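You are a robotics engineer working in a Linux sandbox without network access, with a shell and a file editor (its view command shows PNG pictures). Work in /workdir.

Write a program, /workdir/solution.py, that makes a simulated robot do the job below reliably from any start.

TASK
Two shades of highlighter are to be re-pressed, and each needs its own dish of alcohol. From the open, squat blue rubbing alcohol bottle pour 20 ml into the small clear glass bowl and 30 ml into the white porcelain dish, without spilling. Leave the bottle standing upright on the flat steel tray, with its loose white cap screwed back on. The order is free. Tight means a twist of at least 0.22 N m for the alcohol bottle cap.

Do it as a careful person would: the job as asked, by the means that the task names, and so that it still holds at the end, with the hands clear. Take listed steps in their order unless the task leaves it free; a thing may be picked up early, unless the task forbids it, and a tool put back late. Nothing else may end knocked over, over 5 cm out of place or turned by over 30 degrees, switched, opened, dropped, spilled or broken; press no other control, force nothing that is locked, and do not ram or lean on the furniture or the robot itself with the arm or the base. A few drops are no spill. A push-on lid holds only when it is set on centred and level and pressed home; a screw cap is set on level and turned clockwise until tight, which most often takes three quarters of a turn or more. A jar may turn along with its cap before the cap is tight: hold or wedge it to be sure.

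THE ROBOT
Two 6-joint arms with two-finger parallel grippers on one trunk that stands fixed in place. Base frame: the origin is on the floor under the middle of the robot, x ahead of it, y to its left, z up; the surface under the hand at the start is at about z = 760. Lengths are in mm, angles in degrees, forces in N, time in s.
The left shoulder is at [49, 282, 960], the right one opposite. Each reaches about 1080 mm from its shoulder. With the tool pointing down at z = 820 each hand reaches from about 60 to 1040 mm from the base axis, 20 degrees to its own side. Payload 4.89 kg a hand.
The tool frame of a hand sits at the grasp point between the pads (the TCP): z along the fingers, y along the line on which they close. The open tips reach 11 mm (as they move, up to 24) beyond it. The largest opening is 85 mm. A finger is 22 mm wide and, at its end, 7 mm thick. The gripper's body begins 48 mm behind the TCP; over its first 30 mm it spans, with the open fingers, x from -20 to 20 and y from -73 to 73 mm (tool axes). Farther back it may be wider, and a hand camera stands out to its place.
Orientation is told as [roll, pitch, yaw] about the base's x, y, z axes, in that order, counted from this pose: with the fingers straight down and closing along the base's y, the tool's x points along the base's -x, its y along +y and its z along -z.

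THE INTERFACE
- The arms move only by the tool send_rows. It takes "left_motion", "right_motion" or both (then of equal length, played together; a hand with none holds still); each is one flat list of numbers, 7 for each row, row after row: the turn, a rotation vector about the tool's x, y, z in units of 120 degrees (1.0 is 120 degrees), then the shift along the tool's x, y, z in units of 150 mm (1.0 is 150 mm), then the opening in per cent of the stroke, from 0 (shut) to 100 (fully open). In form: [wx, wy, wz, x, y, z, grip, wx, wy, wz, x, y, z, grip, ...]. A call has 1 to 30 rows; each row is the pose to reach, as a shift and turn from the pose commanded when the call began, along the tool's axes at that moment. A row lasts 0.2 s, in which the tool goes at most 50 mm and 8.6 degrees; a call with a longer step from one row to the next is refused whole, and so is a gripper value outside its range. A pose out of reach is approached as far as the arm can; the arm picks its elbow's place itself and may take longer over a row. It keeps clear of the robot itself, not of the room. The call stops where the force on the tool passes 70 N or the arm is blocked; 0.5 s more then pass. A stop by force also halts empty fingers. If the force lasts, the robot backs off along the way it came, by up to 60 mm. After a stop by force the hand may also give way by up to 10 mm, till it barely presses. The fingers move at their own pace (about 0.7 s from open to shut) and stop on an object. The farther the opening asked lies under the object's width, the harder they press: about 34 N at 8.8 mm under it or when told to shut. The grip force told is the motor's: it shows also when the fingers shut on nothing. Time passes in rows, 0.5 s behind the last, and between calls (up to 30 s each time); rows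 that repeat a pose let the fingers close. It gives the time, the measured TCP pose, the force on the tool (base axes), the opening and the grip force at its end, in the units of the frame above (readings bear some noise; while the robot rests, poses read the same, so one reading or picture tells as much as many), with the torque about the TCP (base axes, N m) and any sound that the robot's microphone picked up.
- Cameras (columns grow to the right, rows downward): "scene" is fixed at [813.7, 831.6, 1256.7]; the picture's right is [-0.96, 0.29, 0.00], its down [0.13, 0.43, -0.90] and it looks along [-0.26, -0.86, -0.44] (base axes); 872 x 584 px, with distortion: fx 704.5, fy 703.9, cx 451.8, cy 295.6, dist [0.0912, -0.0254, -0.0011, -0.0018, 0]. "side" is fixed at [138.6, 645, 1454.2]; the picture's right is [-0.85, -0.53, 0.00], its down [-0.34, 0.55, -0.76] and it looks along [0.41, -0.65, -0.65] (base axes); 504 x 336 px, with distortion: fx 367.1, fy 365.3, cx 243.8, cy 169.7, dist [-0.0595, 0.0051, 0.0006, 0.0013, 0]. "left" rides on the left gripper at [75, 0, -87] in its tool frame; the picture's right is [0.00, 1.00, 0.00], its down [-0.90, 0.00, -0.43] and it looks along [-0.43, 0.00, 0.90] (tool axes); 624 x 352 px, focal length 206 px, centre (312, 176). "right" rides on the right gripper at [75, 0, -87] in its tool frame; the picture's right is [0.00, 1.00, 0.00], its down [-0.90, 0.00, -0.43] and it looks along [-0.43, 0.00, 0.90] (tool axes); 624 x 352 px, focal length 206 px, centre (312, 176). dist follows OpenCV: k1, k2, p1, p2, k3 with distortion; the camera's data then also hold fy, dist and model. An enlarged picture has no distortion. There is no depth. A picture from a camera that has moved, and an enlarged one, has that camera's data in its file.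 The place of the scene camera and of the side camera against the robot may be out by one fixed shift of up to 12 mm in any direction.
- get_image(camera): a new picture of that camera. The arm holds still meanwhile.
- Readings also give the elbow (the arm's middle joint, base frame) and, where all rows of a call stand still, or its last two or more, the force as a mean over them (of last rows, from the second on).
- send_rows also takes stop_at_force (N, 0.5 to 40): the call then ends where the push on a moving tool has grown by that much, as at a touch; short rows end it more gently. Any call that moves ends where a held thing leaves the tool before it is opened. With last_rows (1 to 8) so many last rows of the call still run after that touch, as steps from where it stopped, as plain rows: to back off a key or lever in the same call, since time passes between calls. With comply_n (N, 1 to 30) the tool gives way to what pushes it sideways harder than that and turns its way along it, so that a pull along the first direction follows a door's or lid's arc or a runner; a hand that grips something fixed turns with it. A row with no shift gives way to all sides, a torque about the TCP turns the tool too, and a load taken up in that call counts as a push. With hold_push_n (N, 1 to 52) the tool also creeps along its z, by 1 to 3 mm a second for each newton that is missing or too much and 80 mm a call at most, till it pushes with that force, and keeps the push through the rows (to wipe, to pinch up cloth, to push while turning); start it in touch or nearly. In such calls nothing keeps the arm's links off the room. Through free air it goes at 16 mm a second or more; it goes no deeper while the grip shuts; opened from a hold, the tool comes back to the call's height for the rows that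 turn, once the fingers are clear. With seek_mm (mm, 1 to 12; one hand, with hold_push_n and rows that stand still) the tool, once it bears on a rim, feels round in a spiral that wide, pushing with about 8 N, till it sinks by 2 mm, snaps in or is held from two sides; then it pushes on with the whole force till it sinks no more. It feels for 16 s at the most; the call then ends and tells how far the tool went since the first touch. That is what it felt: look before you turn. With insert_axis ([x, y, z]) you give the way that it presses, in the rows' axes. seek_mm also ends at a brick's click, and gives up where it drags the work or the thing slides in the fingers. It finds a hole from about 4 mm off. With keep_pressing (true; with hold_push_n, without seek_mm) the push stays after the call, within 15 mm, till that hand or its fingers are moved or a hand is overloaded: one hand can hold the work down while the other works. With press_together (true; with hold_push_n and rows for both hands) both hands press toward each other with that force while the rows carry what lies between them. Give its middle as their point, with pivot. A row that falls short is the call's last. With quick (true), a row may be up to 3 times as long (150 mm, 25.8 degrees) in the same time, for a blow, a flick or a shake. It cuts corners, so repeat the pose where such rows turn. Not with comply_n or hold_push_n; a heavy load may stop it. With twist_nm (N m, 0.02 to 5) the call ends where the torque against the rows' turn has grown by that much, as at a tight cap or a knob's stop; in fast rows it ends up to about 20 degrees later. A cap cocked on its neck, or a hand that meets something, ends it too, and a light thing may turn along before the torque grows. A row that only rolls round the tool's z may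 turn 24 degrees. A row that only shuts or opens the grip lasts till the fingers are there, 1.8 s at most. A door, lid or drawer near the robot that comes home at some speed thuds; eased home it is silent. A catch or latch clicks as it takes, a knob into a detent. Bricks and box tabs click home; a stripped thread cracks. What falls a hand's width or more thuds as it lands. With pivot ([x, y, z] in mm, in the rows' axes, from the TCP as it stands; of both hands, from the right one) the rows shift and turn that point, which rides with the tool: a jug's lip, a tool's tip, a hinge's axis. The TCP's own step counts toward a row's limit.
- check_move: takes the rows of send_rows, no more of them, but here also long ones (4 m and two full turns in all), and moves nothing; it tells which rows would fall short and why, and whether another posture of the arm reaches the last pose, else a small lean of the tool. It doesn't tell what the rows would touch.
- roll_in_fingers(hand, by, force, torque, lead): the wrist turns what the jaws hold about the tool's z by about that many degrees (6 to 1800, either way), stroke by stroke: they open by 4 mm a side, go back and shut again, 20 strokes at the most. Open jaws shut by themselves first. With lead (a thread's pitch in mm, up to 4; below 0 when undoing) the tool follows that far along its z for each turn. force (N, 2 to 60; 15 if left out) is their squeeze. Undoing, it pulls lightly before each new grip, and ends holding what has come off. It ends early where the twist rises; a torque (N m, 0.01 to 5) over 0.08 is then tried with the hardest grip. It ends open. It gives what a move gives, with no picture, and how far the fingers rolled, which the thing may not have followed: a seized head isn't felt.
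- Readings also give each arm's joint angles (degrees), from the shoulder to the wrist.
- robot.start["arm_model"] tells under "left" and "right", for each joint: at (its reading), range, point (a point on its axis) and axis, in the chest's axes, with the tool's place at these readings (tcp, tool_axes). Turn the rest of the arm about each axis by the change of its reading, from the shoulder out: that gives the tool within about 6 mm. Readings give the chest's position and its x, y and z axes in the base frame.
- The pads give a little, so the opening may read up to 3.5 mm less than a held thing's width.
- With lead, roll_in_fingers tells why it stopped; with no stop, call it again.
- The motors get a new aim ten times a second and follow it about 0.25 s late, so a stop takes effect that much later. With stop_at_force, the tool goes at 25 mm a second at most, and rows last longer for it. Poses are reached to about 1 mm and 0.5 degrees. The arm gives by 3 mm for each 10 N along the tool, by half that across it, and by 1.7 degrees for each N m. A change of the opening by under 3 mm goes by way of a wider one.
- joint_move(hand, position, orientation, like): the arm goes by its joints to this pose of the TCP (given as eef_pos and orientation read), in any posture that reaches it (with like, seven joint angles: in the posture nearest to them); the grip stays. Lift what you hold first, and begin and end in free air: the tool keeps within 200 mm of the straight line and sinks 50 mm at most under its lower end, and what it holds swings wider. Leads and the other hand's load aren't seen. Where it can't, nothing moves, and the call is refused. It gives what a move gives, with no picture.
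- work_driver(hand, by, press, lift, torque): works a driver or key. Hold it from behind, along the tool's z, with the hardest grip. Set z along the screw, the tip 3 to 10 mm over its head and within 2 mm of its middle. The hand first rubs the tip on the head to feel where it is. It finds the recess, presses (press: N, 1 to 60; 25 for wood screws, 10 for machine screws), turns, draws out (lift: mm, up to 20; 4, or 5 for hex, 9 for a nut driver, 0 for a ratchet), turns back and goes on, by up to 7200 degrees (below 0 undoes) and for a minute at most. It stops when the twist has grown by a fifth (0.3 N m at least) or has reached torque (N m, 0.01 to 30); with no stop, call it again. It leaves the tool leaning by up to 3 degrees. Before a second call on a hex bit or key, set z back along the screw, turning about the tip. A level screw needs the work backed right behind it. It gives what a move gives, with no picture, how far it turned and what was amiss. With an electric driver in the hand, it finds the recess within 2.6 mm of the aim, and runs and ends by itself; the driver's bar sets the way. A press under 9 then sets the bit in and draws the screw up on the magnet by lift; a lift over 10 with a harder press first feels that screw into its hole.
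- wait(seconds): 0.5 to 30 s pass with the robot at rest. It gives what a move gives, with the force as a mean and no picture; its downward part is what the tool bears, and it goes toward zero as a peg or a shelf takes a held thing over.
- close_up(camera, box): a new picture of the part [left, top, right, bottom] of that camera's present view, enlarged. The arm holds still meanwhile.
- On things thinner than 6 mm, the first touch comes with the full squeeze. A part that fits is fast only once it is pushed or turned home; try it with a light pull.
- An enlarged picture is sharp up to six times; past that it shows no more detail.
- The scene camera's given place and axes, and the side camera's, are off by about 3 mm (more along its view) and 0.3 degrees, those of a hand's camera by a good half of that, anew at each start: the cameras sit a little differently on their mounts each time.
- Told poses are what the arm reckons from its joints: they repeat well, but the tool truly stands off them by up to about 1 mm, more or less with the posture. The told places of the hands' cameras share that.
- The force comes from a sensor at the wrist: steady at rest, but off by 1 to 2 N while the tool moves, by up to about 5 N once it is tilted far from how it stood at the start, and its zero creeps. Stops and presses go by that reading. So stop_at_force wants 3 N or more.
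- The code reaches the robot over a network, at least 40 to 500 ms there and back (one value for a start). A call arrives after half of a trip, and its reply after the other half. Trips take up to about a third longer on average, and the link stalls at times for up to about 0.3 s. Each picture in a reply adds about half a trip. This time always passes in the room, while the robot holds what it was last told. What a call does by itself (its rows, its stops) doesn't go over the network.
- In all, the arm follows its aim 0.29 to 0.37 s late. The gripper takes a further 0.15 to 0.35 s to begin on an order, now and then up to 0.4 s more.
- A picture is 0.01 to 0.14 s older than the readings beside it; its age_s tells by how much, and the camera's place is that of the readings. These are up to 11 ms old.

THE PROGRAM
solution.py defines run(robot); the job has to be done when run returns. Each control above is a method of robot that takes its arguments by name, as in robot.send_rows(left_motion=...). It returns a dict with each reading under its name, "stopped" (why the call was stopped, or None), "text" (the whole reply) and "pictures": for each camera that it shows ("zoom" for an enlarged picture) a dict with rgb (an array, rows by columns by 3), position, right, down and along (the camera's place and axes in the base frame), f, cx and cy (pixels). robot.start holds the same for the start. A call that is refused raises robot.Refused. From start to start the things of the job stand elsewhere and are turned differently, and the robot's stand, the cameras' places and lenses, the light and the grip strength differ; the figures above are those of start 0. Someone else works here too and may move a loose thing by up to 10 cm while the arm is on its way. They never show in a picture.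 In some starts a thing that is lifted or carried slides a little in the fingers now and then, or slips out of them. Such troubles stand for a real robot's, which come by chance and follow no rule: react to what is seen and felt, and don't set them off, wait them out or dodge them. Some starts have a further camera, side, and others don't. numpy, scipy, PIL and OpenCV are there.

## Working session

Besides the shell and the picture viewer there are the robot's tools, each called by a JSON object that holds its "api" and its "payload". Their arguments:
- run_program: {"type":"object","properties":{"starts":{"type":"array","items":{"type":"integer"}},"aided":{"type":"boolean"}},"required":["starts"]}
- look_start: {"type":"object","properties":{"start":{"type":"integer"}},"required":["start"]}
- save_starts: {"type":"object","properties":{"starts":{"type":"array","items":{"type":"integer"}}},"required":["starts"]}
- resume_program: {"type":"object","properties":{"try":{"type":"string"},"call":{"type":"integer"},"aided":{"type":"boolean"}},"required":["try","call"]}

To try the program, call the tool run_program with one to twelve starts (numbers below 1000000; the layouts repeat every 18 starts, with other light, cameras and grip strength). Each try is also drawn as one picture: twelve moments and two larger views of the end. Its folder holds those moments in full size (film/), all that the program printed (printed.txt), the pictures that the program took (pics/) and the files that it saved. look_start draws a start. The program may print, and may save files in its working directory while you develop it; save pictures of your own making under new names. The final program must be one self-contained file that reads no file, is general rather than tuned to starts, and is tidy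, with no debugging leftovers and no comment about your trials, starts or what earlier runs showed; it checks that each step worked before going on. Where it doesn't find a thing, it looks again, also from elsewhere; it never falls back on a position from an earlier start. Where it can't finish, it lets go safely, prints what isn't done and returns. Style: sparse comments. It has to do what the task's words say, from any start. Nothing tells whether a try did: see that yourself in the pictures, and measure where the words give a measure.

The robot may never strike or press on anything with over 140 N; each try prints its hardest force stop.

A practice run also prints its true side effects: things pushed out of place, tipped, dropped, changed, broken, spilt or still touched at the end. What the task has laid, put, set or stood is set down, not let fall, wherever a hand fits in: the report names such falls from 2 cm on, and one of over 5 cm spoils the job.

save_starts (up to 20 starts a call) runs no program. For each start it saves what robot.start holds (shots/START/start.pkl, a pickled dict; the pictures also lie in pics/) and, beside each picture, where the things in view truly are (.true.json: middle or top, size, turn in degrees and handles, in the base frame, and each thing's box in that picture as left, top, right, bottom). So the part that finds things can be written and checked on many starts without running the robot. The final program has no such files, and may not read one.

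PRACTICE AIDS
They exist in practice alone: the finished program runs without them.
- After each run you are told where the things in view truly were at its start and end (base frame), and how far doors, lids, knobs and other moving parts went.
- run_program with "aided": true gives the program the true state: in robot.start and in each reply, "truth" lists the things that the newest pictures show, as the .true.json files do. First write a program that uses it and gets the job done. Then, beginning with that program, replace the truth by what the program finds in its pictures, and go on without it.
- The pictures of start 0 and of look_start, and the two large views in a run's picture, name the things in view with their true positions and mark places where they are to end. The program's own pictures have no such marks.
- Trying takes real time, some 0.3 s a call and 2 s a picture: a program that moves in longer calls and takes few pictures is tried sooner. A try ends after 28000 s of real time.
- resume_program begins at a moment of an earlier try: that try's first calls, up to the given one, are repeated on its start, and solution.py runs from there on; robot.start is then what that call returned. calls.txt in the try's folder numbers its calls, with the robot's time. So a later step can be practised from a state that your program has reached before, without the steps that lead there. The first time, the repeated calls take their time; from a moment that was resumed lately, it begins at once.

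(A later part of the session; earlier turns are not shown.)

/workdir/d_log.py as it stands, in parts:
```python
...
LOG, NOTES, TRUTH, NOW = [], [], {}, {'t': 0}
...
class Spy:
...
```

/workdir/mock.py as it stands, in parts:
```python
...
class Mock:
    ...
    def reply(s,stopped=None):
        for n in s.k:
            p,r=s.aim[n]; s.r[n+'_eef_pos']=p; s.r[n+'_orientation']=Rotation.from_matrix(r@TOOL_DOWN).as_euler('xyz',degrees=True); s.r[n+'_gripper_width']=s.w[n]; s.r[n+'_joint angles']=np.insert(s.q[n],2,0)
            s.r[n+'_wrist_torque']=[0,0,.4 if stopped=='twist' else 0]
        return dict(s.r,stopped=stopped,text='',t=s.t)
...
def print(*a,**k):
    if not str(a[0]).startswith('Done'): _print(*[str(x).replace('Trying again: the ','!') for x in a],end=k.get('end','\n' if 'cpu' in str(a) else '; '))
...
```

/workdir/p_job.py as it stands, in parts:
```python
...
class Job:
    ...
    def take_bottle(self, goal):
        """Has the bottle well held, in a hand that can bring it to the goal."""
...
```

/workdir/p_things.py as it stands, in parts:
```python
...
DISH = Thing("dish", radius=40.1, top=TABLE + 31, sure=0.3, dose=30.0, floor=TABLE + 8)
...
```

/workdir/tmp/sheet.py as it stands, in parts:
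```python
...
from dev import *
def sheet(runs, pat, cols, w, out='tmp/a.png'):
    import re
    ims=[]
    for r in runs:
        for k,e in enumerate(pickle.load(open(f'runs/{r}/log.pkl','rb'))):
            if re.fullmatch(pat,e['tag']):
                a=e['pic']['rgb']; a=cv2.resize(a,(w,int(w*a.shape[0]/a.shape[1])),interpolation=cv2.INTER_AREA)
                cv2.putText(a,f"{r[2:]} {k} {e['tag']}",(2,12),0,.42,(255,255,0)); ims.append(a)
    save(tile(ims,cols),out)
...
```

{"api": "run_program", "payload": {"starts": [20,54,55,56,57,58,59,60,61,62]}}

```text
start 20: the program ran to its end; ended at 292 s after 138 calls; force stops 0; side effects: none; picture: runs/018_start20/film.png
truly, at the start (base frame, mm): rubbing alcohol bottle middle [557.0, 29.0, 811.0], turned -72.0 degrees; small glass bowl middle [945.0, 149.0, 781.0], turned -90.0 degrees; porcelain mixing dish middle [617.0, -284.0, 775.0], turned -124.0 degrees; drying tray top [597.0, 420.0, 761.0], turned 62.0 degrees; alcohol bottle cap middle [560.0, -70.0, 768.0], turned -90.0 degrees; drying tray middle [597.0, 420.0, 764.0], turned 62.0 degrees; pan tamper middle [850.0, -295.0, 789.0], turned -75.0 degrees; lipstick cap middle [835.0, 235.0, 775.0], turned 86.0 degrees; paper towel middle [823.0, -155.0, 761.0], its own corners [[802.0, -77.0, 764.0], [747.0, -183.0, 760.0], [845.0, -233.0, 760.0], [899.0, -127.0, 761.0]], 100% lying open; silicone applicator brush middle [842.0, 269.0, 769.0], turned 0.0 degrees; makeup spatula middle [836.0, 285.0, 767.0], turned -1.0 degrees; peach highlighter pan middle [792.0, 104.0, 771.0], turned -87.0 degrees; lipstick middle [869.0, 232.0, 775.0], turned 86.0 degrees; copper highlighter pan middle [823.0, 106.0, 771.0], turned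 -87.0 degrees; ribbed hand towel middle [848.0, 150.0, 763.0], its own corners [[705.0, 323.0, 763.0], [715.0, -26.0, 763.0], [974.0, -38.0, 763.0], [970.0, 333.0, 763.0]], 100% lying open
truly, at the end (base frame, mm): rubbing alcohol bottle middle [596.0, 419.0, 813.0], turned -19.0 degrees; small glass bowl middle [945.0, 149.0, 781.0], turned -90.0 degrees; porcelain mixing dish middle [617.0, -284.0, 775.0], turned -124.0 degrees; drying tray top [597.0, 420.0, 761.0], turned 62.0 degrees
truly, parts that move: palette lid turns from 0 (shut) to 180 (open) degrees: 180 at the start, 180 to 180 on the way, 180 at the end; compact lid turns from 0 (shut) to 110 (open) degrees: -0 at the start, -0 to -0 on the way, -0 at the end; compact lid turns from 0 (shut) to 110 (open) degrees: -0 at the start, -0 to -0 on the way, -0 at the end; digital scale tare button slides from 0 (shut) to 2 (open) mm: -0 at the start, -0 to -0 on the way, -0 at the end; compact lid turns from 0 (shut) to 110 (open) degrees: -0 at the start, -0 to -0 on the way, -0 at the end; compact lid turns from 0 (shut) to 110 (open) degrees: 110 at the start, 110 to 110 on the way, 110 at the end; dial turns from 0 (shut) to 355 (open) degrees: 0 at the start, 0 to 0 on the way, 0 at the end; desk fan vanes turns from 0 (shut) to 180 (open) degrees: 0 at the start, 0 to 0 on the way, 0 at the end
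Done: the dish holds about 29.1 ml
Done: the bowl holds about 20.8 ml
Done: the cap is tight at 0.40 N m
Done: the bottle stands on the tray

start 54: the program ran to its end; ended at 306 s after 138 calls; force stops 0; side effects: none; picture: runs/018_start54/film.png
truly, at the start (base frame, mm): rubbing alcohol bottle middle [410.0, -42.0, 811.0], turned -65.0 degrees; small glass bowl middle [895.0, 200.0, 781.0], turned -90.0 degrees; porcelain mixing dish middle [470.0, -202.0, 775.0], turned 113.0 degrees; drying tray top [571.0, 307.0, 761.0], turned 79.0 degrees; alcohol bottle cap middle [510.0, -20.0, 768.0], turned -90.0 degrees; drying tray middle [571.0, 307.0, 764.0], turned 79.0 degrees; paper towel middle [773.0, -105.0, 761.0], its own corners [[752.0, -27.0, 764.0], [697.0, -133.0, 760.0], [795.0, -183.0, 760.0], [849.0, -76.0, 761.0]], 100% lying open; pan tamper middle [800.0, -245.0, 789.0], turned -75.0 degrees; peach highlighter pan middle [742.0, 155.0, 771.0], turned -87.0 degrees; lipstick cap middle [785.0, 285.0, 775.0], turned 86.0 degrees; copper highlighter pan middle [773.0, 156.0, 771.0], turned -87.0 degrees
truly, at the end (base frame, mm): rubbing alcohol bottle middle [572.0, 308.0, 813.0], turned -10.0 degrees; small glass bowl middle [895.0, 200.0, 781.0], turned -90.0 degrees; porcelain mixing dish middle [470.0, -202.0, 775.0], turned 113.0 degrees; drying tray top [571.0, 307.0, 761.0], turned 79.0 degrees
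truly, parts that move: palette lid turns from 0 (shut) to 180 (open) degrees: 180 at the start, 180 to 180 on the way, 180 at the end; compact lid turns from 0 (shut) to 110 (open) degrees: -0 at the start, -0 to -0 on the way, -0 at the end; compact lid turns from 0 (shut) to 110 (open) degrees: 110 at the start, 110 to 110 on the way, 110 at the end; compact lid turns from 0 (shut) to 110 (open) degrees: -0 at the start, -0 to -0 on the way, -0 at the end; digital scale tare button slides from 0 (shut) to 2 (open) mm: -0 at the start, -0 to -0 on the way, -0 at the end; dial turns from 0 (shut) to 355 (open) degrees: 0 at the start, 0 to 0 on the way, 0 at the end
Done: the dish holds about 30.5 ml
Done: the bowl holds about 20.7 ml
Done: the cap is tight at 0.41 N m
Done: the bottle stands on the tray

start 55: the program ran to its end; ended at 302 s after 141 calls; force stops 0; side effects: none; picture: runs/018_start55/film.png
truly, at the start (base frame, mm): rubbing alcohol bottle middle [538.0, 73.0, 811.0], turned -76.0 degrees; small glass bowl middle [945.0, 149.0, 781.0], turned -90.0 degrees; porcelain mixing dish middle [648.0, -382.0, 775.0], turned -71.0 degrees; drying tray top [498.0, 381.0, 761.0], turned -91.0 degrees; drying tray middle [498.0, 381.0, 764.0], turned -91.0 degrees; alcohol bottle cap middle [560.0, -70.0, 768.0], turned -90.0 degrees; lipstick cap middle [835.0, 235.0, 775.0], turned 86.0 degrees; silicone applicator brush middle [842.0, 269.0, 769.0], turned 0.0 degrees; makeup spatula middle [836.0, 285.0, 767.0], turned -1.0 degrees; peach highlighter pan middle [792.0, 104.0, 771.0], turned -87.0 degrees; lipstick middle [869.0, 232.0, 775.0], turned 86.0 degrees
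truly, at the end (base frame, mm): rubbing alcohol bottle middle [501.0, 380.0, 813.0], turned -31.0 degrees; small glass bowl middle [945.0, 149.0, 781.0], turned -90.0 degrees; porcelain mixing dish middle [648.0, -382.0, 775.0], turned -71.0 degrees; drying tray top [498.0, 381.0, 761.0], turned -91.0 degrees
truly, parts that move: palette lid turns from 0 (shut) to 180 (open) degrees: 180 at the start, 180 to 180 on the way, 180 at the end; compact lid turns from 0 (shut) to 110 (open) degrees: -0 at the start, -0 to -0 on the way, -0 at the end; compact lid turns from 0 (shut) to 110 (open) degrees: -0 at the start, -0 to -0 on the way, -0 at the end; digital scale tare button slides from 0 (shut) to 2 (open) mm: -0 at the start, -0 to -0 on the way, -0 at the end; compact lid turns from 0 (shut) to 110 (open) degrees: 110 at the start, 110 to 110 on the way, 110 at the end; dial turns from 0 (shut) to 355 (open) degrees: 0 at the start, 0 to 0 on the way, 0 at the end; desk fan vanes turns from 0 (shut) to 180 (open) degrees: 0 at the start, 0 to 0 on the way, 0 at the end; compact lid turns from 0 (shut) to 110 (open) degrees: 110 at the start, 110 to 110 on the way, 110 at the end
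Done: the dish holds about 29.8 ml
Done: the bowl holds about 19.1 ml
Done: the cap is tight at 0.40 N m
Done: the bottle stands on the tray

start 56: the program ran to its end; ended at 319 s after 140 calls; force stops 0; side effects: none; picture: runs/018_start56/film.png
truly, at the start (base frame, mm): rubbing alcohol bottle middle [557.0, 29.0, 811.0], turned -72.0 degrees; small glass bowl middle [945.0, 149.0, 781.0], turned -90.0 degrees; porcelain mixing dish middle [617.0, -284.0, 775.0], turned -124.0 degrees; drying tray top [597.0, 420.0, 761.0], turned 62.0 degrees; drying tray middle [597.0, 420.0, 764.0], turned 62.0 degrees; alcohol bottle cap middle [560.0, -70.0, 768.0], turned -90.0 degrees; lipstick cap middle [835.0, 235.0, 775.0], turned 86.0 degrees; silicone applicator brush middle [842.0, 269.0, 769.0], turned 0.0 degrees; makeup spatula middle [836.0, 285.0, 767.0], turned -1.0 degrees; pan tamper middle [850.0, -295.0, 789.0], turned -75.0 degrees; paper towel middle [823.0, -155.0, 761.0], its own corners [[802.0, -77.0, 764.0], [747.0, -183.0, 760.0], [845.0, -233.0, 760.0], [899.0, -127.0, 761.0]], 100% lying open; peach highlighter pan middle [792.0, 104.0, 771.0], turned -87.0 degrees; lipstick middle [869.0, 232.0, 775.0], turned 86.0 degrees; copper highlighter pan middle [823.0, 106.0, 771.0], turned -87.0 degrees; ribbed hand towel middle [848.0, 150.0, 763.0], its own corners [[705.0, 323.0, 763.0], [715.0, -26.0, 763.0], [974.0, -38.0, 763.0], [970.0, 333.0, 763.0]], 100% lying open; highlighter palette middle [838.0, 107.0, 770.0], turned -87.0 degrees
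truly, at the end (base frame, mm): rubbing alcohol bottle middle [597.0, 420.0, 813.0], turned -18.0 degrees; small glass bowl middle [945.0, 149.0, 781.0], turned -90.0 degrees; porcelain mixing dish middle [617.0, -284.0, 775.0], turned -124.0 degrees; drying tray top [597.0, 420.0, 761.0], turned 62.0 degrees
truly, parts that move: palette lid turns from 0 (shut) to 180 (open) degrees: 180 at the start, 180 to 180 on the way, 180 at the end; compact lid turns from 0 (shut) to 110 (open) degrees: -0 at the start, -0 to -0 on the way, -0 at the end; compact lid turns from 0 (shut) to 110 (open) degrees: -0 at the start, -0 to -0 on the way, -0 at the end; digital scale tare button slides from 0 (shut) to 2 (open) mm: -0 at the start, -0 to -0 on the way, -0 at the end; compact lid turns from 0 (shut) to 110 (open) degrees: -0 at the start, -0 to -0 on the way, -0 at the end; compact lid turns from 0 (shut) to 110 (open) degrees: 110 at the start, 110 to 110 on the way, 110 at the end; dial turns from 0 (shut) to 355 (open) degrees: 0 at the start, 0 to 0 on the way, 0 at the end
Done: the dish holds about 31.0 ml
Done: the bowl holds about 20.1 ml
Done: the cap is tight at 0.40 N m
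Done: the bottle stands on the tray

start 57: the program ran to its end; ended at 288 s after 135 calls; force stops 0; side effects: none; picture: runs/018_start57/film.png
truly, at the start (base frame, mm): rubbing alcohol bottle middle [646.0, 4.0, 811.0], turned 130.0 degrees; small glass bowl middle [945.0, 149.0, 781.0], turned -90.0 degrees; porcelain mixing dish middle [547.0, -187.0, 775.0], turned -14.0 degrees; drying tray top [562.0, 228.0, 761.0], turned 72.0 degrees; alcohol bottle cap middle [560.0, -70.0, 768.0], turned -90.0 degrees; drying tray middle [562.0, 228.0, 764.0], turned 72.0 degrees; pan tamper middle [850.0, -295.0, 789.0], turned -75.0 degrees; paper towel middle [823.0, -155.0, 761.0], its own corners [[802.0, -77.0, 764.0], [747.0, -183.0, 760.0], [845.0, -233.0, 760.0], [899.0, -127.0, 761.0]], 100% lying open; lipstick cap middle [835.0, 235.0, 775.0], turned 86.0 degrees; silicone applicator brush middle [842.0, 269.0, 769.0], turned 0.0 degrees; makeup spatula middle [836.0, 285.0, 767.0], turned -1.0 degrees; peach highlighter pan middle [792.0, 104.0, 771.0], turned -87.0 degrees; lipstick middle [869.0, 232.0, 775.0], turned 86.0 degrees; copper highlighter pan middle [823.0, 106.0, 771.0], turned -87.0 degrees; sponge middle [740.0, -550.0, 776.0]; ribbed hand towel middle [848.0, 150.0, 763.0], its own corners [[705.0, 323.0, 763.0], [715.0, -26.0, 763.0], [974.0, -38.0, 763.0], [970.0, 333.0, 763.0]], 100% lying open
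truly, at the end (base frame, mm): rubbing alcohol bottle middle [565.0, 229.0, 813.0], turned 175.0 degrees; small glass bowl middle [945.0, 149.0, 781.0], turned -90.0 degrees; porcelain mixing dish middle [547.0, -187.0, 775.0], turned -14.0 degrees; drying tray top [562.0, 228.0, 761.0], turned 72.0 degrees
truly, parts that move: palette lid turns from 0 (shut) to 180 (open) degrees: 180 at the start, 180 to 180 on the way, 180 at the end; compact lid turns from 0 (shut) to 110 (open) degrees: -0 at the start, -0 to -0 on the way, -0 at the end; compact lid turns from 0 (shut) to 110 (open) degrees: -0 at the start, -0 to -0 on the way, -0 at the end; digital scale tare button slides from 0 (shut) to 2 (open) mm: -0 at the start, -0 to -0 on the way, -0 at the end; dial turns from 0 (shut) to 355 (open) degrees: 0 at the start, 0 to 0 on the way, 0 at the end
Done: the dish holds about 28.9 ml
Done: the bowl holds about 20.3 ml
Done: the cap is tight at 0.44 N m
Done: the bottle stands on the tray

start 58: the program ran to its end; ended at 304 s after 139 calls; force stops 0; side effects: none; picture: runs/018_start58/film.png
truly, at the start (base frame, mm): rubbing alcohol bottle middle [416.0, -97.0, 811.0], turned 36.0 degrees; small glass bowl middle [895.0, 99.0, 781.0], turned -90.0 degrees; porcelain mixing dish middle [496.0, -265.0, 775.0], turned -107.0 degrees; drying tray top [452.0, 194.0, 761.0], turned -171.0 degrees; pan tamper middle [800.0, -345.0, 789.0], turned -75.0 degrees; drying tray middle [452.0, 194.0, 764.0], turned -171.0 degrees; paper towel middle [773.0, -205.0, 761.0], its own corners [[752.0, -127.0, 764.0], [697.0, -233.0, 760.0], [795.0, -283.0, 760.0], [849.0, -177.0, 761.0]], 100% lying open; alcohol bottle cap middle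 [510.0, -120.0, 768.0], turned -90.0 degrees; sponge middle [690.0, -600.0, 776.0]
truly, at the end (base frame, mm): rubbing alcohol bottle middle [453.0, 197.0, 813.0], turned 66.0 degrees; small glass bowl middle [895.0, 99.0, 781.0], turned -90.0 degrees; porcelain mixing dish middle [496.0, -265.0, 775.0], turned -107.0 degrees; drying tray top [452.0, 194.0, 761.0], turned -171.0 degrees
truly, parts that move: palette lid turns from 0 (shut) to 180 (open) degrees: 180 at the start, 180 to 180 on the way, 180 at the end; compact lid turns from 0 (shut) to 110 (open) degrees: -0 at the start, -0 to -0 on the way, -0 at the end; compact lid turns from 0 (shut) to 110 (open) degrees: -0 at the start, -0 to -0 on the way, -0 at the end; digital scale tare button slides from 0 (shut) to 2 (open) mm: -0 at the start, -0 to -0 on the way, -0 at the end
Done: the dish holds about 30.1 ml
Done: the bowl holds about 20.1 ml
Done: the cap is tight at 0.40 N m
Done: the bottle stands on the tray

start 59: the program ran to its end; ended at 376 s after 152 calls; force stops 0; side effects: none; picture: runs/018_start59/film.png
truly, at the start (base frame, mm): rubbing alcohol bottle middle [348.0, -1.0, 811.0], turned -157.0 degrees; small glass bowl middle [795.0, 49.0, 781.0], turned -90.0 degrees; porcelain mixing dish middle [343.0, -251.0, 775.0], turned -111.0 degrees; drying tray top [417.0, 263.0, 761.0], turned -89.0 degrees; face cloth middle [710.0, 385.0, 773.0], its own corners [[573.0, 525.0, 768.0], [577.0, 261.0, 767.0], [843.0, 263.0, 775.0], [840.0, 509.0, 775.0]], 100% lying open; face cloth middle [730.0, 372.0, 768.0], its own corners [[591.0, 503.0, 768.0], [609.0, 242.0, 769.0], [875.0, 256.0, 768.0], [859.0, 502.0, 768.0]], 100% lying open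; face cloth middle [717.0, 374.0, 763.0], its own corners [[576.0, 505.0, 763.0], [590.0, 242.0, 763.0], [861.0, 258.0, 763.0], [848.0, 504.0, 763.0]], 100% lying open; pan tamper middle [700.0, -395.0, 789.0], turned -75.0 degrees; makeup spatula middle [685.0, 185.0, 767.0], turned -1.0 degrees; silicone applicator brush middle [692.0, 169.0, 769.0], turned 0.0 degrees; paper towel middle [673.0, -255.0, 761.0], its own corners [[652.0, -177.0, 764.0], [597.0, -283.0, 760.0], [695.0, -333.0, 760.0], [749.0, -227.0, 761.0]], 100% lying open; lipstick cap middle [685.0, 135.0, 775.0], turned 86.0 degrees; lipstick middle [719.0, 132.0, 775.0], turned 86.0 degrees; pigment pot lid middle [778.0, 110.0, 781.0], turned -90.0 degrees; compact lid middle [830.0, -325.0, 771.0], turned to -0.0 degrees (shut 0.0, open 110.0); compact lid middle [838.0, -415.0, 792.0], turned to 110.0 degrees (shut 0.0, open 110.0)
truly, at the end (base frame, mm): rubbing alcohol bottle middle [417.0, 264.0, 813.0], turned -118.0 degrees; small glass bowl middle [795.0, 49.0, 781.0], turned -90.0 degrees; porcelain mixing dish middle [343.0, -251.0, 775.0], turned -111.0 degrees; drying tray top [417.0, 263.0, 761.0], turned -89.0 degrees; sponge middle [590.0, -650.0, 776.0]; digital scale tare button middle [579.0, 660.0, 779.0], slid to -0.0 (shut 0.0, open 2.0)
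truly, parts that move: compact lid turns from 0 (shut) to 110 (open) degrees: -0 at the start, -0 to -0 on the way, -0 at the end; compact lid turns from 0 (shut) to 110 (open) degrees: 110 at the start, 110 to 110 on the way, 110 at the end; compact lid turns from 0 (shut) to 110 (open) degrees: -0 at the start, -0 to -0 on the way, -0 at the end; palette lid turns from 0 (shut) to 180 (open) degrees: 180 at the start, 180 to 180 on the way, 180 at the end; compact lid turns from 0 (shut) to 110 (open) degrees: -0 at the start, -0 to 110 on the way, 110 at the end; digital scale tare button slides from 0 (shut) to 2 (open) mm: -0 at the start, -0 to -0 on the way, -0 at the end; dial turns from 0 (shut) to 355 (open) degrees: 0 at the start, 0 to 0 on the way, 0 at the end; desk fan speed dial turns from 0 (shut) to 120 (open) degrees: 0 at the start, 0 to 0 on the way, 0 at the end
Trying again: the left arm was stopped: out of reach
Done: the dish holds about 29.3 ml
Done: the bowl holds about 21.9 ml
Done: the cap is tight at 0.38 N m
Done: the bottle stands on the tray

start 60: the program ran to its end; ended at 329 s after 159 calls; force stops 0; side effects: none; picture: runs/018_start60/film.png
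truly, at the start (base frame, mm): rubbing alcohol bottle middle [371.0, 0.0, 811.0], turned -174.0 degrees; small glass bowl middle [845.0, 49.0, 781.0], turned -90.0 degrees; porcelain mixing dish middle [369.0, -179.0, 775.0], turned -33.0 degrees; drying tray top [477.0, 343.0, 761.0], turned 97.0 degrees; face cloth middle [760.0, 385.0, 773.0], its own corners [[623.0, 525.0, 768.0], [627.0, 261.0, 767.0], [893.0, 263.0, 775.0], [890.0, 509.0, 775.0]], 100% lying open; face cloth middle [780.0, 372.0, 768.0], its own corners [[641.0, 503.0, 768.0], [659.0, 242.0, 769.0], [925.0, 256.0, 768.0], [909.0, 502.0, 768.0]], 100% lying open; face cloth middle [767.0, 374.0, 763.0], its own corners [[626.0, 504.0, 763.0], [640.0, 242.0, 763.0], [911.0, 258.0, 763.0], [898.0, 504.0, 763.0]], 100% lying open; makeup spatula middle [735.0, 185.0, 767.0], turned -1.0 degrees; silicone applicator brush middle [742.0, 169.0, 769.0], turned 0.0 degrees; lipstick cap middle [735.0, 135.0, 775.0], turned 86.0 degrees; lipstick middle [769.0, 132.0, 775.0], turned 86.0 degrees; drying tray middle [477.0, 343.0, 764.0], turned 97.0 degrees; alcohol bottle cap middle [460.0, -170.0, 768.0], turned -90.0 degrees; pigment pot lid middle [828.0, 110.0, 781.0], turned -90.0 degrees; small pigment pot middle [828.0, 110.0, 774.0], turned -90.0 degrees; small measuring cup middle [880.0, 565.0, 780.0], turned -90.0 degrees
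truly, at the end (base frame, mm): rubbing alcohol bottle middle [478.0, 340.0, 813.0], turned -142.0 degrees; small glass bowl middle [845.0, 49.0, 781.0], turned -90.0 degrees; porcelain mixing dish middle [369.0, -179.0, 775.0], turned -33.0 degrees; drying tray top [477.0, 343.0, 761.0], turned 97.0 degrees
truly, parts that move: palette lid turns from 0 (shut) to 180 (open) degrees: 180 at the start, 180 to 180 on the way, 180 at the end; compact lid turns from 0 (shut) to 110 (open) degrees: -0 at the start, -0 to -0 on the way, -0 at the end; digital scale tare button slides from 0 (shut) to 2 (open) mm: -0 at the start, -0 to -0 on the way, -0 at the end
Trying again: the left arm was stopped: stopped in row 6 (left hand): the held thing left the tool; the commanded pose is now the measured one
Done: the dish holds about 31.5 ml
Done: the bowl holds about 20.0 ml
Done: the cap is tight at 0.41 N m
Done: the bottle stands on the tray

start 61: the program ran to its end; ended at 304 s after 139 calls; force stops 0; side effects: none; picture: runs/018_start61/film.png
truly, at the start (base frame, mm): rubbing alcohol bottle middle [536.0, 125.0, 811.0], turned -52.0 degrees; small glass bowl middle [845.0, 100.0, 781.0], turned -90.0 degrees; porcelain mixing dish middle [490.0, -247.0, 775.0], turned 127.0 degrees; drying tray top [415.0, 410.0, 761.0], turned -22.0 degrees; alcohol bottle cap middle [460.0, -120.0, 768.0], turned -90.0 degrees; drying tray middle [415.0, 410.0, 764.0], turned -22.0 degrees; sticky note middle [716.0, -16.0, 773.0], its own corners [[678.0, 19.0, 774.0], [681.0, -54.0, 772.0], [754.0, -51.0, 772.0], [751.0, 23.0, 774.0]], 100% lying open; paper towel middle [723.0, -205.0, 761.0], its own corners [[702.0, -127.0, 764.0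], [647.0, -233.0, 760.0], [745.0, -283.0, 760.0], [799.0, -176.0, 761.0]], 100% lying open; palette lid middle [741.0, -8.0, 770.0], turned to 180.0 degrees (shut 0.0, open 180.0); peach highlighter pan middle [692.0, 55.0, 771.0], turned -87.0 degrees; lipstick cap middle [735.0, 185.0, 775.0], turned 86.0 degrees; silicone applicator brush middle [742.0, 219.0, 769.0], turned 0.0 degrees; makeup spatula middle [735.0, 235.0, 767.0], turned -1.0 degrees; sticky note middle [768.0, -13.0, 773.0], its own corners [[729.0, 22.0, 774.0], [733.0, -52.0, 772.0], [807.0, -47.0, 772.0], [802.0, 26.0, 775.0]], 100% lying open; copper highlighter pan middle [723.0, 56.0, 771.0], turned -87.0 degrees; pan tamper middle [750.0, -345.0, 789.0], turned -75.0 degrees
truly, at the end (base frame, mm): rubbing alcohol bottle middle [417.0, 410.0, 813.0], turned -27.0 degrees; small glass bowl middle [845.0, 100.0, 781.0], turned -90.0 degrees; porcelain mixing dish middle [490.0, -247.0, 775.0], turned 126.0 degrees; drying tray top [415.0, 410.0, 761.0], turned -22.0 degrees
truly, parts that move: palette lid turns from 0 (shut) to 180 (open) degrees: 180 at the start, 180 to 180 on the way, 180 at the end; compact lid turns from 0 (shut) to 110 (open) degrees: -0 at the start, -0 to -0 on the way, -0 at the end; compact lid turns from 0 (shut) to 110 (open) degrees: -0 at the start, -0 to -0 on the way, -0 at the end; compact lid turns from 0 (shut) to 110 (open) degrees: -0 at the start, -0 to -0 on the way, -0 at the end; digital scale tare button slides from 0 (shut) to 2 (open) mm: -0 at the start, -0 to -0 on the way, -0 at the end; dial turns from 0 (shut) to 355 (open) degrees: 0 at the start, 0 to 0 on the way, 0 at the end; desk fan vanes turns from 0 (shut) to 180 (open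) degrees: 0 at the start, 0 to 0 on the way, 0 at the end; compact lid turns from 0 (shut) to 110 (open) degrees: 110 at the start, 110 to 110 on the way, 110 at the end
Done: the dish holds about 30.3 ml
Done: the bowl holds about 20.1 ml
Done: the cap is tight at 0.41 N m
Done: the bottle stands on the tray

start 62: the program ran to its end; ended at 386 s after 171 calls; force stops 0; side effects: none; picture: runs/018_start62/film.png
truly, at the start (base frame, mm): rubbing alcohol bottle middle [591.0, -99.0, 811.0], turned 13.0 degrees; small glass bowl middle [895.0, -1.0, 781.0], turned -90.0 degrees; porcelain mixing dish middle [628.0, -443.0, 775.0], turned -20.0 degrees; drying tray top [516.0, 59.0, 761.0], turned 87.0 degrees; drying tray middle [516.0, 59.0, 764.0], turned 87.0 degrees; pan tamper middle [800.0, -445.0, 789.0], turned -75.0 degrees; peach highlighter pan middle [742.0, -46.0, 771.0], turned -87.0 degrees; lipstick cap middle [785.0, 85.0, 775.0], turned 86.0 degrees; alcohol bottle cap middle [510.0, -220.0, 768.0], turned -90.0 degrees; silicone applicator brush middle [792.0, 119.0, 769.0], turned 0.0 degrees; paper towel middle [773.0, -305.0, 761.0], its own corners [[752.0, -227.0, 764.0], [697.0, -333.0, 760.0], [795.0, -383.0, 760.0], [849.0, -277.0, 761.0]], 100% lying open; makeup spatula middle [785.0, 135.0, 767.0], turned -1.0 degrees; copper highlighter pan middle [773.0, -44.0, 771.0], turned -87.0 degrees; ribbed hand towel middle [798.0, 0.0, 763.0], its own corners [[655.0, 173.0, 763.0], [665.0, -176.0, 763.0], [924.0, -188.0, 763.0], [920.0, 183.0, 763.0]], 100% lying open; highlighter palette middle [788.0, -43.0, 770.0], turned -87.0 degrees; lipstick middle [819.0, 82.0, 775.0], turned 86.0 degrees
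truly, at the end (base frame, mm): rubbing alcohol bottle middle [516.0, 61.0, 813.0], turned 23.0 degrees; small glass bowl middle [895.0, -1.0, 781.0], turned -90.0 degrees; porcelain mixing dish middle [628.0, -443.0, 775.0], turned -20.0 degrees; drying tray top [516.0, 59.0, 761.0], turned 87.0 degrees; sponge middle [690.0, -700.0, 776.0]
truly, parts that move: compact lid turns from 0 (shut) to 110 (open) degrees: 110 at the start, 110 to 110 on the way, 110 at the end; compact lid turns from 0 (shut) to 110 (open) degrees: -0 at the start, -0 to -0 on the way, -0 at the end; palette lid turns from 0 (shut) to 180 (open) degrees: 180 at the start, 180 to 180 on the way, 180 at the end; compact lid turns from 0 (shut) to 110 (open) degrees: -0 at the start, -0 to -0 on the way, -0 at the end; dial turns from 0 (shut) to 355 (open) degrees: 0 at the start, 0 to 0 on the way, 0 at the end; compact lid turns from 0 (shut) to 110 (open) degrees: -0 at the start, -0 to -0 on the way, -0 at the end
Trying again: the right arm was stopped: stopped in row 6 (right hand): the held thing left the tool; the commanded pose is now the measured one
Trying again: the right arm was stopped: stopped in row 6 (right hand): the held thing left the tool; the commanded pose is now the measured one
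Done: the dish holds about 29.8 ml
Done: the bowl holds about 20.1 ml
Done: the cap is tight at 0.44 N m
Done: the bottle stands on the tray
```

```bash
cd /workdir; cat > tmp/ends.py <<'E'
import sys,glob,cv2,numpy as np
ims=[]
for d in sorted(glob.glob(f'runs/{sys.argv[1]}_start*')):
    f=sorted(glob.glob(d+'/film/*.png'))[-1]; a=cv2.imread(f); a=cv2.resize(a,(520,int(520*a.shape[0]/a.shape[1])),interpolation=cv2.INTER_AREA)[:348]
    a=np.pad(a,((0,348-a.shape[0]),(0,0),(0,0))); cv2.putText(a,d[9:],(4,16),0,.55,(0,255,255),1); ims.append(a)
while len(ims)%4: ims.append(ims[0]*0)
cv2.imwrite('tmp/a.png',np.vstack([np.hstack(ims[i:i+4]) for i in range(0,len(ims),4)]))
E
python3 tmp/ends.py 018; sed -n 1,75p runs/018_start59/calls.txt | awk '{printf "%s:%s:%s ",$1,$2,$4}'; ls runs/018_start59 runs/018_start59/pics | head -70 | tr '\n' ' '
```

```text
1:2.3:send_rows 2:2.8:get_image 3:5.3:send_rows 4:5.6:get_image 5:7.9:send_rows 6:8.3:get_image 7:10.6:send_rows 8:10.9:get_image 9:13.0:send_rows 10:13.4:get_image 11:15.6:send_rows 12:16.0:get_image 13:42.2:send_rows 14:42.6:close_up 15:45.0:send_rows 16:47.3:send_rows 17:49.0:send_rows 18:53.3:send_rows 19:54.6:send_rows 20:59.1:send_rows 21:63.4:joint_move 22:70.6:send_rows 23:73.5:send_rows 24:74.0:get_image 25:74.6:close_up 26:77.5:send_rows 27:79.8:send_rows 28:81.1:send_rows 29:82.4:send_rows 30:84.1:send_rows 31:86.5:send_rows 32:88.2:send_rows 33:89.5:send_rows 34:91.8:send_rows 35:92.2:get_image 36:92.8:close_up 37:95.9:send_rows 38:96.4:close_up 39:100.8:send_rows 40:101.1:close_up 41:103.2:send_rows 42:105.3:send_rows 43:107.6:send_rows 44:108.0:close_up 45:111.8:send_rows 46:115.7:send_rows 47:116.1:close_up 48:116.8:close_up 49:119.3:send_rows 50:119.7:close_up 51:120.4:close_up 52:127.8:send_rows 53:128.3:close_up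 54:128.9:close_up 55:136.4:send_rows 56:136.9:close_up 57:137.4:close_up 58:144.9:send_rows 59:145.3:close_up 60:147.7:send_rows 61:151.4:send_rows 62:151.8:close_up 63:157.5:send_rows 64:161.4:send_rows 65:161.9:close_up 66:162.7:close_up 67:165.3:send_rows 68:165.8:close_up 69:166.4:close_up 70:173.9:send_rows 71:174.2:close_up 72:174.8:close_up 73:182.4:send_rows 74:182.8:close_up 75:183.5:close_up runs/018_start59: calls.txt film film.png pics printed.txt solution.py  runs/018_start59/pics: 000_left.json 000_left.png 000_right.json 000_right.png 000_scene.json 000_scene.png 000_side.json 000_side.png 002_left.json 002_left.png 005_right.json 005_right.png 007_left.json 007_left.png 010_right.json 010_right.png 012_left.json 012_left.png 015_right.json 015_right.png 018_zoom.json 018_zoom.png 032_left.json 032_left.png 033_zoom.json 033_zoom.png 046_left.json 046_left.png 047_zoom.json 047_zoom.png 050_zoom.json 050_zoom.png 052_zoom.json 052_zoom.png 058_zoom.json 058_zoom.png 062_zoom.json 062_zoom.png 063_zoom.json 063_zoom.png 065_zoom.json 065_zoom.png 066_zoom.json 066_zoom.png 069_zoom.json 069_zoom.png 070_zoom.json 070_zoom.png 073_zoom.json 073_zoom.png 074_zoom.json 074_zoom.png 077_zoom.json 077_zoom.png 080_zoom.json 080_zoom.png 084_zoom.json 084_zoom.png 085_zoom.json 085_zoom.png 087_zoom.json 
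```

View /workdir/tmp/a.png

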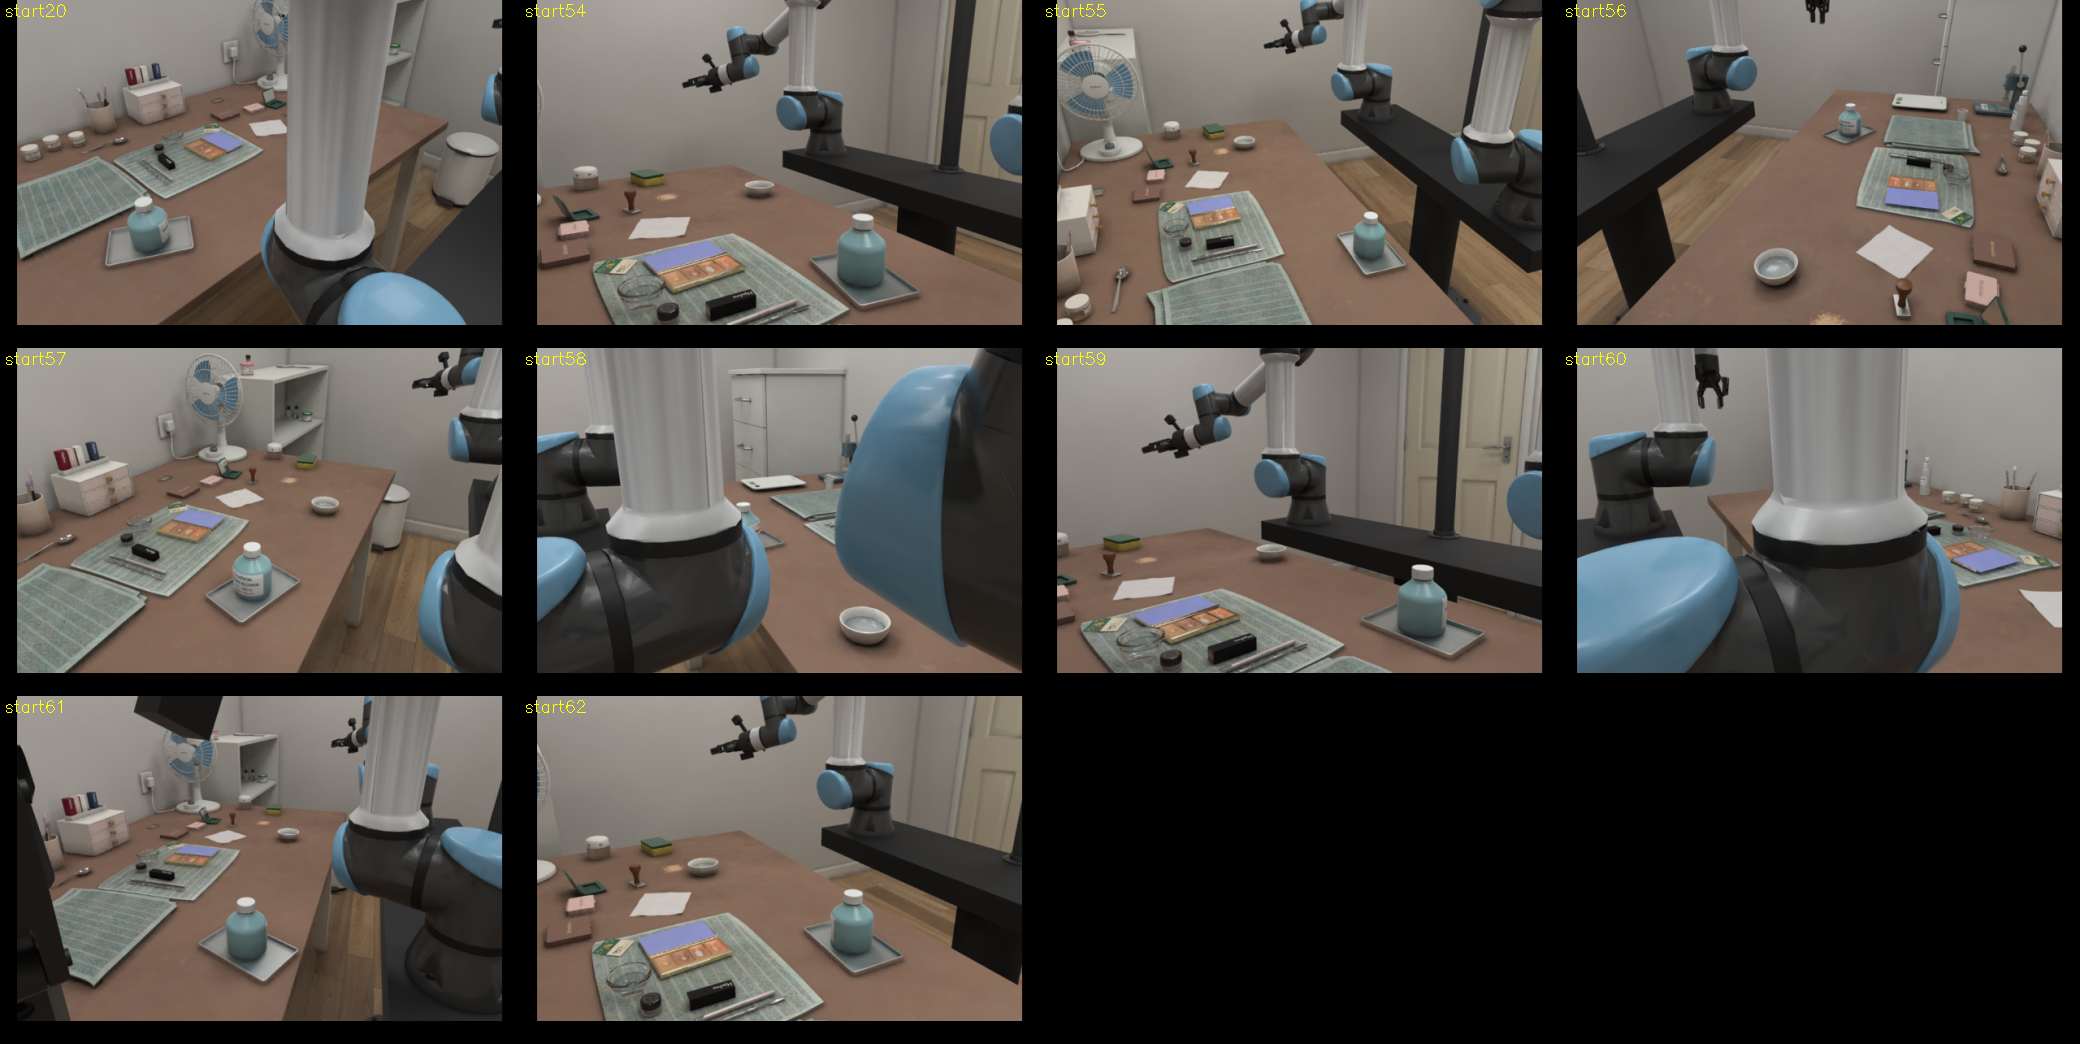

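```bash
cd /workdir; cp solution.py old/final_018.py; cat > tmp/d_first.py <<'E'

def run(robot):
    job = Job(Spy(robot))
    try: job.take_bottle(DISH)
    except Trouble as e: print(e, job.arms[0].reply['text'], job.places)
    print('\n'.join(NOTES))
E
./mk.sh p_core.py p_things.py p_plan.py p_fit.py p_see.py p_pour.py p_job.py d_log.py tmp/d_first.py
```

```text
1396 solution.py
```

{"api": "run_program", "payload": {"starts": [59], "aided": true}}

```text
start 59: the program ran to its end; ended at 92 s after 33 calls; force stops 0; side effects: alcohol bottle is still touched; picture: runs/019_start59/film.png
truly, at the start (base frame, mm): rubbing alcohol bottle middle [348.0, -1.0, 811.0], turned -157.0 degrees; small glass bowl middle [795.0, 49.0, 781.0], turned -90.0 degrees; porcelain mixing dish middle [343.0, -251.0, 775.0], turned -111.0 degrees; drying tray top [417.0, 263.0, 761.0], turned -89.0 degrees; face cloth middle [710.0, 385.0, 773.0], its own corners [[573.0, 525.0, 768.0], [577.0, 261.0, 767.0], [843.0, 263.0, 775.0], [840.0, 509.0, 775.0]], 100% lying open; face cloth middle [730.0, 372.0, 768.0], its own corners [[591.0, 503.0, 768.0], [609.0, 242.0, 769.0], [875.0, 256.0, 768.0], [859.0, 502.0, 768.0]], 100% lying open; face cloth middle [717.0, 374.0, 763.0], its own corners [[576.0, 505.0, 763.0], [590.0, 242.0, 763.0], [861.0, 258.0, 763.0], [848.0, 504.0, 763.0]], 100% lying open; pan tamper middle [700.0, -395.0, 789.0], turned -75.0 degrees; makeup spatula middle [685.0, 185.0, 767.0], turned -1.0 degrees; silicone applicator brush middle [692.0, 169.0, 769.0], turned 0.0 degrees; paper towel middle [673.0, -255.0, 761.0], its own corners [[652.0, -177.0, 764.0], [597.0, -283.0, 760.0], [695.0, -333.0, 760.0], [749.0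, -227.0, 761.0]], 100% lying open; lipstick cap middle [685.0, 135.0, 775.0], turned 86.0 degrees; lipstick middle [719.0, 132.0, 775.0], turned 86.0 degrees; pigment pot lid middle [778.0, 110.0, 781.0], turned -90.0 degrees; compact lid middle [830.0, -325.0, 771.0], turned to -0.0 degrees (shut 0.0, open 110.0); compact lid middle [838.0, -415.0, 792.0], turned to 110.0 degrees (shut 0.0, open 110.0)
truly, at the end (base frame, mm): rubbing alcohol bottle middle [348.0, -1.0, 893.0], turned -158.0 degrees; small glass bowl middle [795.0, 49.0, 781.0], turned -90.0 degrees; porcelain mixing dish middle [343.0, -251.0, 775.0], turned -111.0 degrees; drying tray top [417.0, 263.0, 761.0], turned -89.0 degrees; alcohol bottle cap middle [410.0, -170.0, 768.0], turned -90.0 degrees; drying tray middle [417.0, 263.0, 764.0], turned -89.0 degrees; peach highlighter pan middle [642.0, 4.0, 771.0], turned -87.0 degrees; sticky note middle [666.0, -66.0, 773.0], its own corners [[628.0, -31.0, 774.0], [631.0, -104.0, 772.0], [704.0, -101.0, 772.0], [701.0, -27.0, 774.0]], 100% lying open; copper highlighter pan middle [673.0, 6.0, 771.0], turned -87.0 degrees; highlighter palette middle [688.0, 7.0, 770.0], turned -87.0 degrees; palette lid middle [691.0, -58.0, 770.0], turned to 180.0 degrees (shut 0.0, open 180.0); ribbed hand towel middle [698.0, 50.0, 763.0], its own corners [[555.0, 223.0, 763.0], [565.0, -126.0, 763.0], [824.0, -138.0, 763.0], [820.0, 233.0, 763.0]], 100% lying open; bronze highlighter pan middle [703.0, 8.0, 771.0], turned -87.0 degrees; lipstick cap middle [685.0, 135.0, 775.0], turned 86.0 degrees; sticky note middle [718.0, -63.0, 773.0], its own corners [[679.0, -28.0, 774.0], [683.0, -102.0, 772.0], [757.0, -97.0, 772.0], [752.0, -24.0, 775.0]],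 100% lying open; silicone applicator brush middle [692.0, 169.0, 769.0], turned 0.0 degrees
truly, parts that move: compact lid turns from 0 (shut) to 110 (open) degrees: -0 at the start, -0 to -0 on the way, -0 at the end; compact lid turns from 0 (shut) to 110 (open) degrees: 110 at the start, 110 to 110 on the way, 110 at the end; compact lid turns from 0 (shut) to 110 (open) degrees: -0 at the start, -0 to -0 on the way, -0 at the end; palette lid turns from 0 (shut) to 180 (open) degrees: 180 at the start, 180 to 180 on the way, 180 at the end; compact lid turns from 0 (shut) to 110 (open) degrees: -0 at the start, -0 to -0 on the way, -0 at the end
   0.0 > survey
   2.3 left [] [449.9, 200.1, 1080.3] [0.1, -0.1, 0.0] F [-0.5, 0.0, -0.2] Tz 0.00 w 85.20 0.00 
   5.2 right [] [449.8, -200.0, 1080.3] [0.0, -0.2, 0.0] F [-0.3, -0.3, 0.2] Tz 0.00 w 85.20 0.10 
  15.6 #5 spot bottle [ 6. -1.] 0.41
  15.6 #5 spot dish [-1.  3.] 0.79
  15.6 #5 spot cap [0. 0.] 1.12
  15.6 #5 spot tray [-1.  1.] 0.96
  15.6 #5 spot bowl [1. 1.] 0.31
  43.4 #6 spot bowl [-2.9  2.1] 0.44
  43.4    rim bowl [-1.5  2.1] 1.015 0.92
  64.5 joint_move left [-77.9, -0.2, 0.0, 118.2, 11.8, -67.7, -6.3]
  64.5 > grip_bottle left -23.14
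  74.5 #7 spot bottle [-3.4  1.6] 0.60
  74.5 #8 mouth [-0.7  1.   1.3] tilt 0.49 0 share 1.00 at [347.7  -0.1 863.8]
  78.6 #9 mouth [-1.   0.8  0.6] tilt 0.54 0 share 1.00 at [347.5  -0.4 863.1]
  83.4 left ['stop_at_force'] [347.6, -0.0, 807.7] [-0.6, 75.0, 156.6] F [3.7, 1.5, 5.4] Tz -0.39 w 85.20 0.10 
  83.4 #10 mouth [-0.1  0.5  0.4] tilt 0.19 0 share 1.00 at [348.1  -0.6 862.9]
  88.8 left [] [346.0, 0.1, 806.0] [1.2, 74.9, 157.8] F [3.4, 1.4, 5.2] Tz -0.41 w 74.00 32.40 
  91.0 #11 mouth [0.4 0.5 0.6] tilt 0.19 0 share 1.00 at [347.5  -0.6 945.1] HOLD pitch 15.0 slid [0. 0. 0.]
```

```bash
cd /workdir; cat > solution.py <<'E'
def run(robot):
    print(robot.start["text"][:1800])
E
```

```text
(no output)
```

{"api": "resume_program", "payload": {"try": "018_start59", "call": 26}}

```text
start 59: the program ran to its end; ended at 78 s after 0 calls; force stops 0; side effects: none; picture: runs/020_start59/film.png
truly, at the start (base frame, mm): rubbing alcohol bottle middle [348.0, -1.0, 811.0], turned -157.0 degrees; small glass bowl middle [795.0, 49.0, 781.0], turned -90.0 degrees; porcelain mixing dish middle [343.0, -251.0, 775.0], turned -111.0 degrees; drying tray top [417.0, 263.0, 761.0], turned -89.0 degrees; face cloth middle [710.0, 385.0, 773.0], its own corners [[573.0, 525.0, 768.0], [577.0, 261.0, 767.0], [843.0, 263.0, 775.0], [840.0, 509.0, 775.0]], 100% lying open; face cloth middle [730.0, 372.0, 768.0], its own corners [[591.0, 503.0, 768.0], [609.0, 242.0, 769.0], [875.0, 256.0, 768.0], [859.0, 502.0, 768.0]], 100% lying open; face cloth middle [717.0, 374.0, 763.0], its own corners [[576.0, 505.0, 763.0], [590.0, 242.0, 763.0], [861.0, 258.0, 763.0], [848.0, 504.0, 763.0]], 100% lying open; pan tamper middle [700.0, -395.0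, 789.0], turned -75.0 degrees; makeup spatula middle [685.0, 185.0, 767.0], turned -1.0 degrees; silicone applicator brush middle [692.0, 169.0, 769.0], turned 0.0 degrees; paper towel middle [673.0, -255.0, 761.0], its own corners [[652.0, -177.0, 764.0], [597.0, -283.0, 760.0], [695.0, -333.0, 760.0], [749.0, -227.0, 761.0]], 100% lying open; lipstick cap middle [685.0, 135.0, 775.0], turned 86.0 degrees; lipstick middle [719.0, 132.0, 775.0], turned 86.0 degrees; pigment pot lid middle [778.0, 110.0, 781.0], turned -90.0 degrees; compact lid middle [830.0, -325.0, 771.0], turned to -0.0 degrees (shut 0.0, open 110.0); compact lid middle [838.0, -415.0, 792.0], turned to 110.0 degrees (shut 0.0, open 110.0)
truly, at the end (base frame, mm): rubbing alcohol bottle middle [348.0, -1.0, 811.0], turned -157.0 degrees; small glass bowl middle [795.0, 49.0, 781.0], turned -90.0 degrees; porcelain mixing dish middle [343.0, -251.0, 775.0], turned -111.0 degrees; drying tray top [417.0, 263.0, 761.0], turned -89.0 degrees; alcohol bottle cap middle [410.0, -170.0, 768.0], turned -90.0 degrees; drying tray middle [417.0, 263.0, 764.0], turned -89.0 degrees; peach highlighter pan middle [642.0, 4.0, 771.0], turned -87.0 degrees; copper highlighter pan middle [673.0, 6.0, 771.0], turned -87.0 degrees; sticky note middle [666.0, -66.0, 773.0], its own corners [[628.0, -31.0, 774.0], [631.0, -104.0, 772.0], [704.0, -101.0, 772.0], [701.0, -27.0, 774.0]], 100% lying open; highlighter palette middle [688.0, 7.0, 770.0], turned -87.0 degrees; lipstick cap middle [685.0, 135.0, 775.0], turned 86.0 degrees; ribbed hand towel middle [698.0, 50.0, 763.0], its own corners [[555.0, 223.0, 763.0], [565.0, -126.0, 763.0], [824.0, -138.0, 763.0], [820.0, 233.0, 763.0]], 100% lying open; palette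 lid middle [691.0, -58.0, 770.0], turned to 180.0 degrees (shut 0.0, open 180.0); bronze highlighter pan middle [703.0, 8.0, 771.0], turned -87.0 degrees; silicone applicator brush middle [692.0, 169.0, 769.0], turned 0.0 degrees; makeup spatula middle [685.0, 185.0, 767.0], turned -1.0 degrees
truly, parts that move: compact lid turns from 0 (shut) to 110 (open) degrees: -0 at the start, -0 to -0 on the way, -0 at the end; compact lid turns from 0 (shut) to 110 (open) degrees: 110 at the start, 110 to 110 on the way, 110 at the end; compact lid turns from 0 (shut) to 110 (open) degrees: -0 at the start, -0 to -0 on the way, -0 at the end; palette lid turns from 0 (shut) to 180 (open) degrees: 180 at the start, 180 to 180 on the way, 180 at the end; compact lid turns from 0 (shut) to 110 (open) degrees: -0 at the start, -0 to -0 on the way, -0 at the end; digital scale tare button slides from 0 (shut) to 2 (open) mm: -0 at the start, -0 to -0 on the way, -0 at the end
t: 77.5
left_eef_pos: [285.7, 25.9, 821.2]
left_orientation: [0.5, 74.7, 157.0]
left_force: [3.4, 1.5, 6.4]
left_wrist_torque: [0.38, 0.91, -0.38]
left_gripper_width: 85.2
left_gripper_force: 0.0
left_joint angles: [61.4, 23.7, 0.0, 136.7, 51.3, -126.3, 11.8]
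left_elbow: [136.0, 267.0, 1348.9]
left hand out of reach, approached as far as the arm can: row 4 (row 4: the arm would meet the robot's body; short by 9.0 mm and 0.0 degrees)
right_eef_pos: [358.6, -846.2, 1089.9]
right_orientation: [0.0, 0.1, -54.9]
right_force: [0.7, -0.8, -0.2]
right_wrist_torque: [0.11, 0.1, 0.0]
right_gripper_width: 85.2
right_gripper_force: 0.2
right_joint angles: [-69.9, 2.0, 0.0, 95.7, 97.6, 90.0, -15.0]
right_elbow: [72.0, -432.1, 1385.1]
left joints allow a turn about the tool's z of: [110.0, -160.0]
chest position: [0.1, -0.1, 960.0]
chest axes: [[1.0, 0.0, 0.0], [0.0, 1.0, 0.0], [0.0, 0.0, 1.0]]
```

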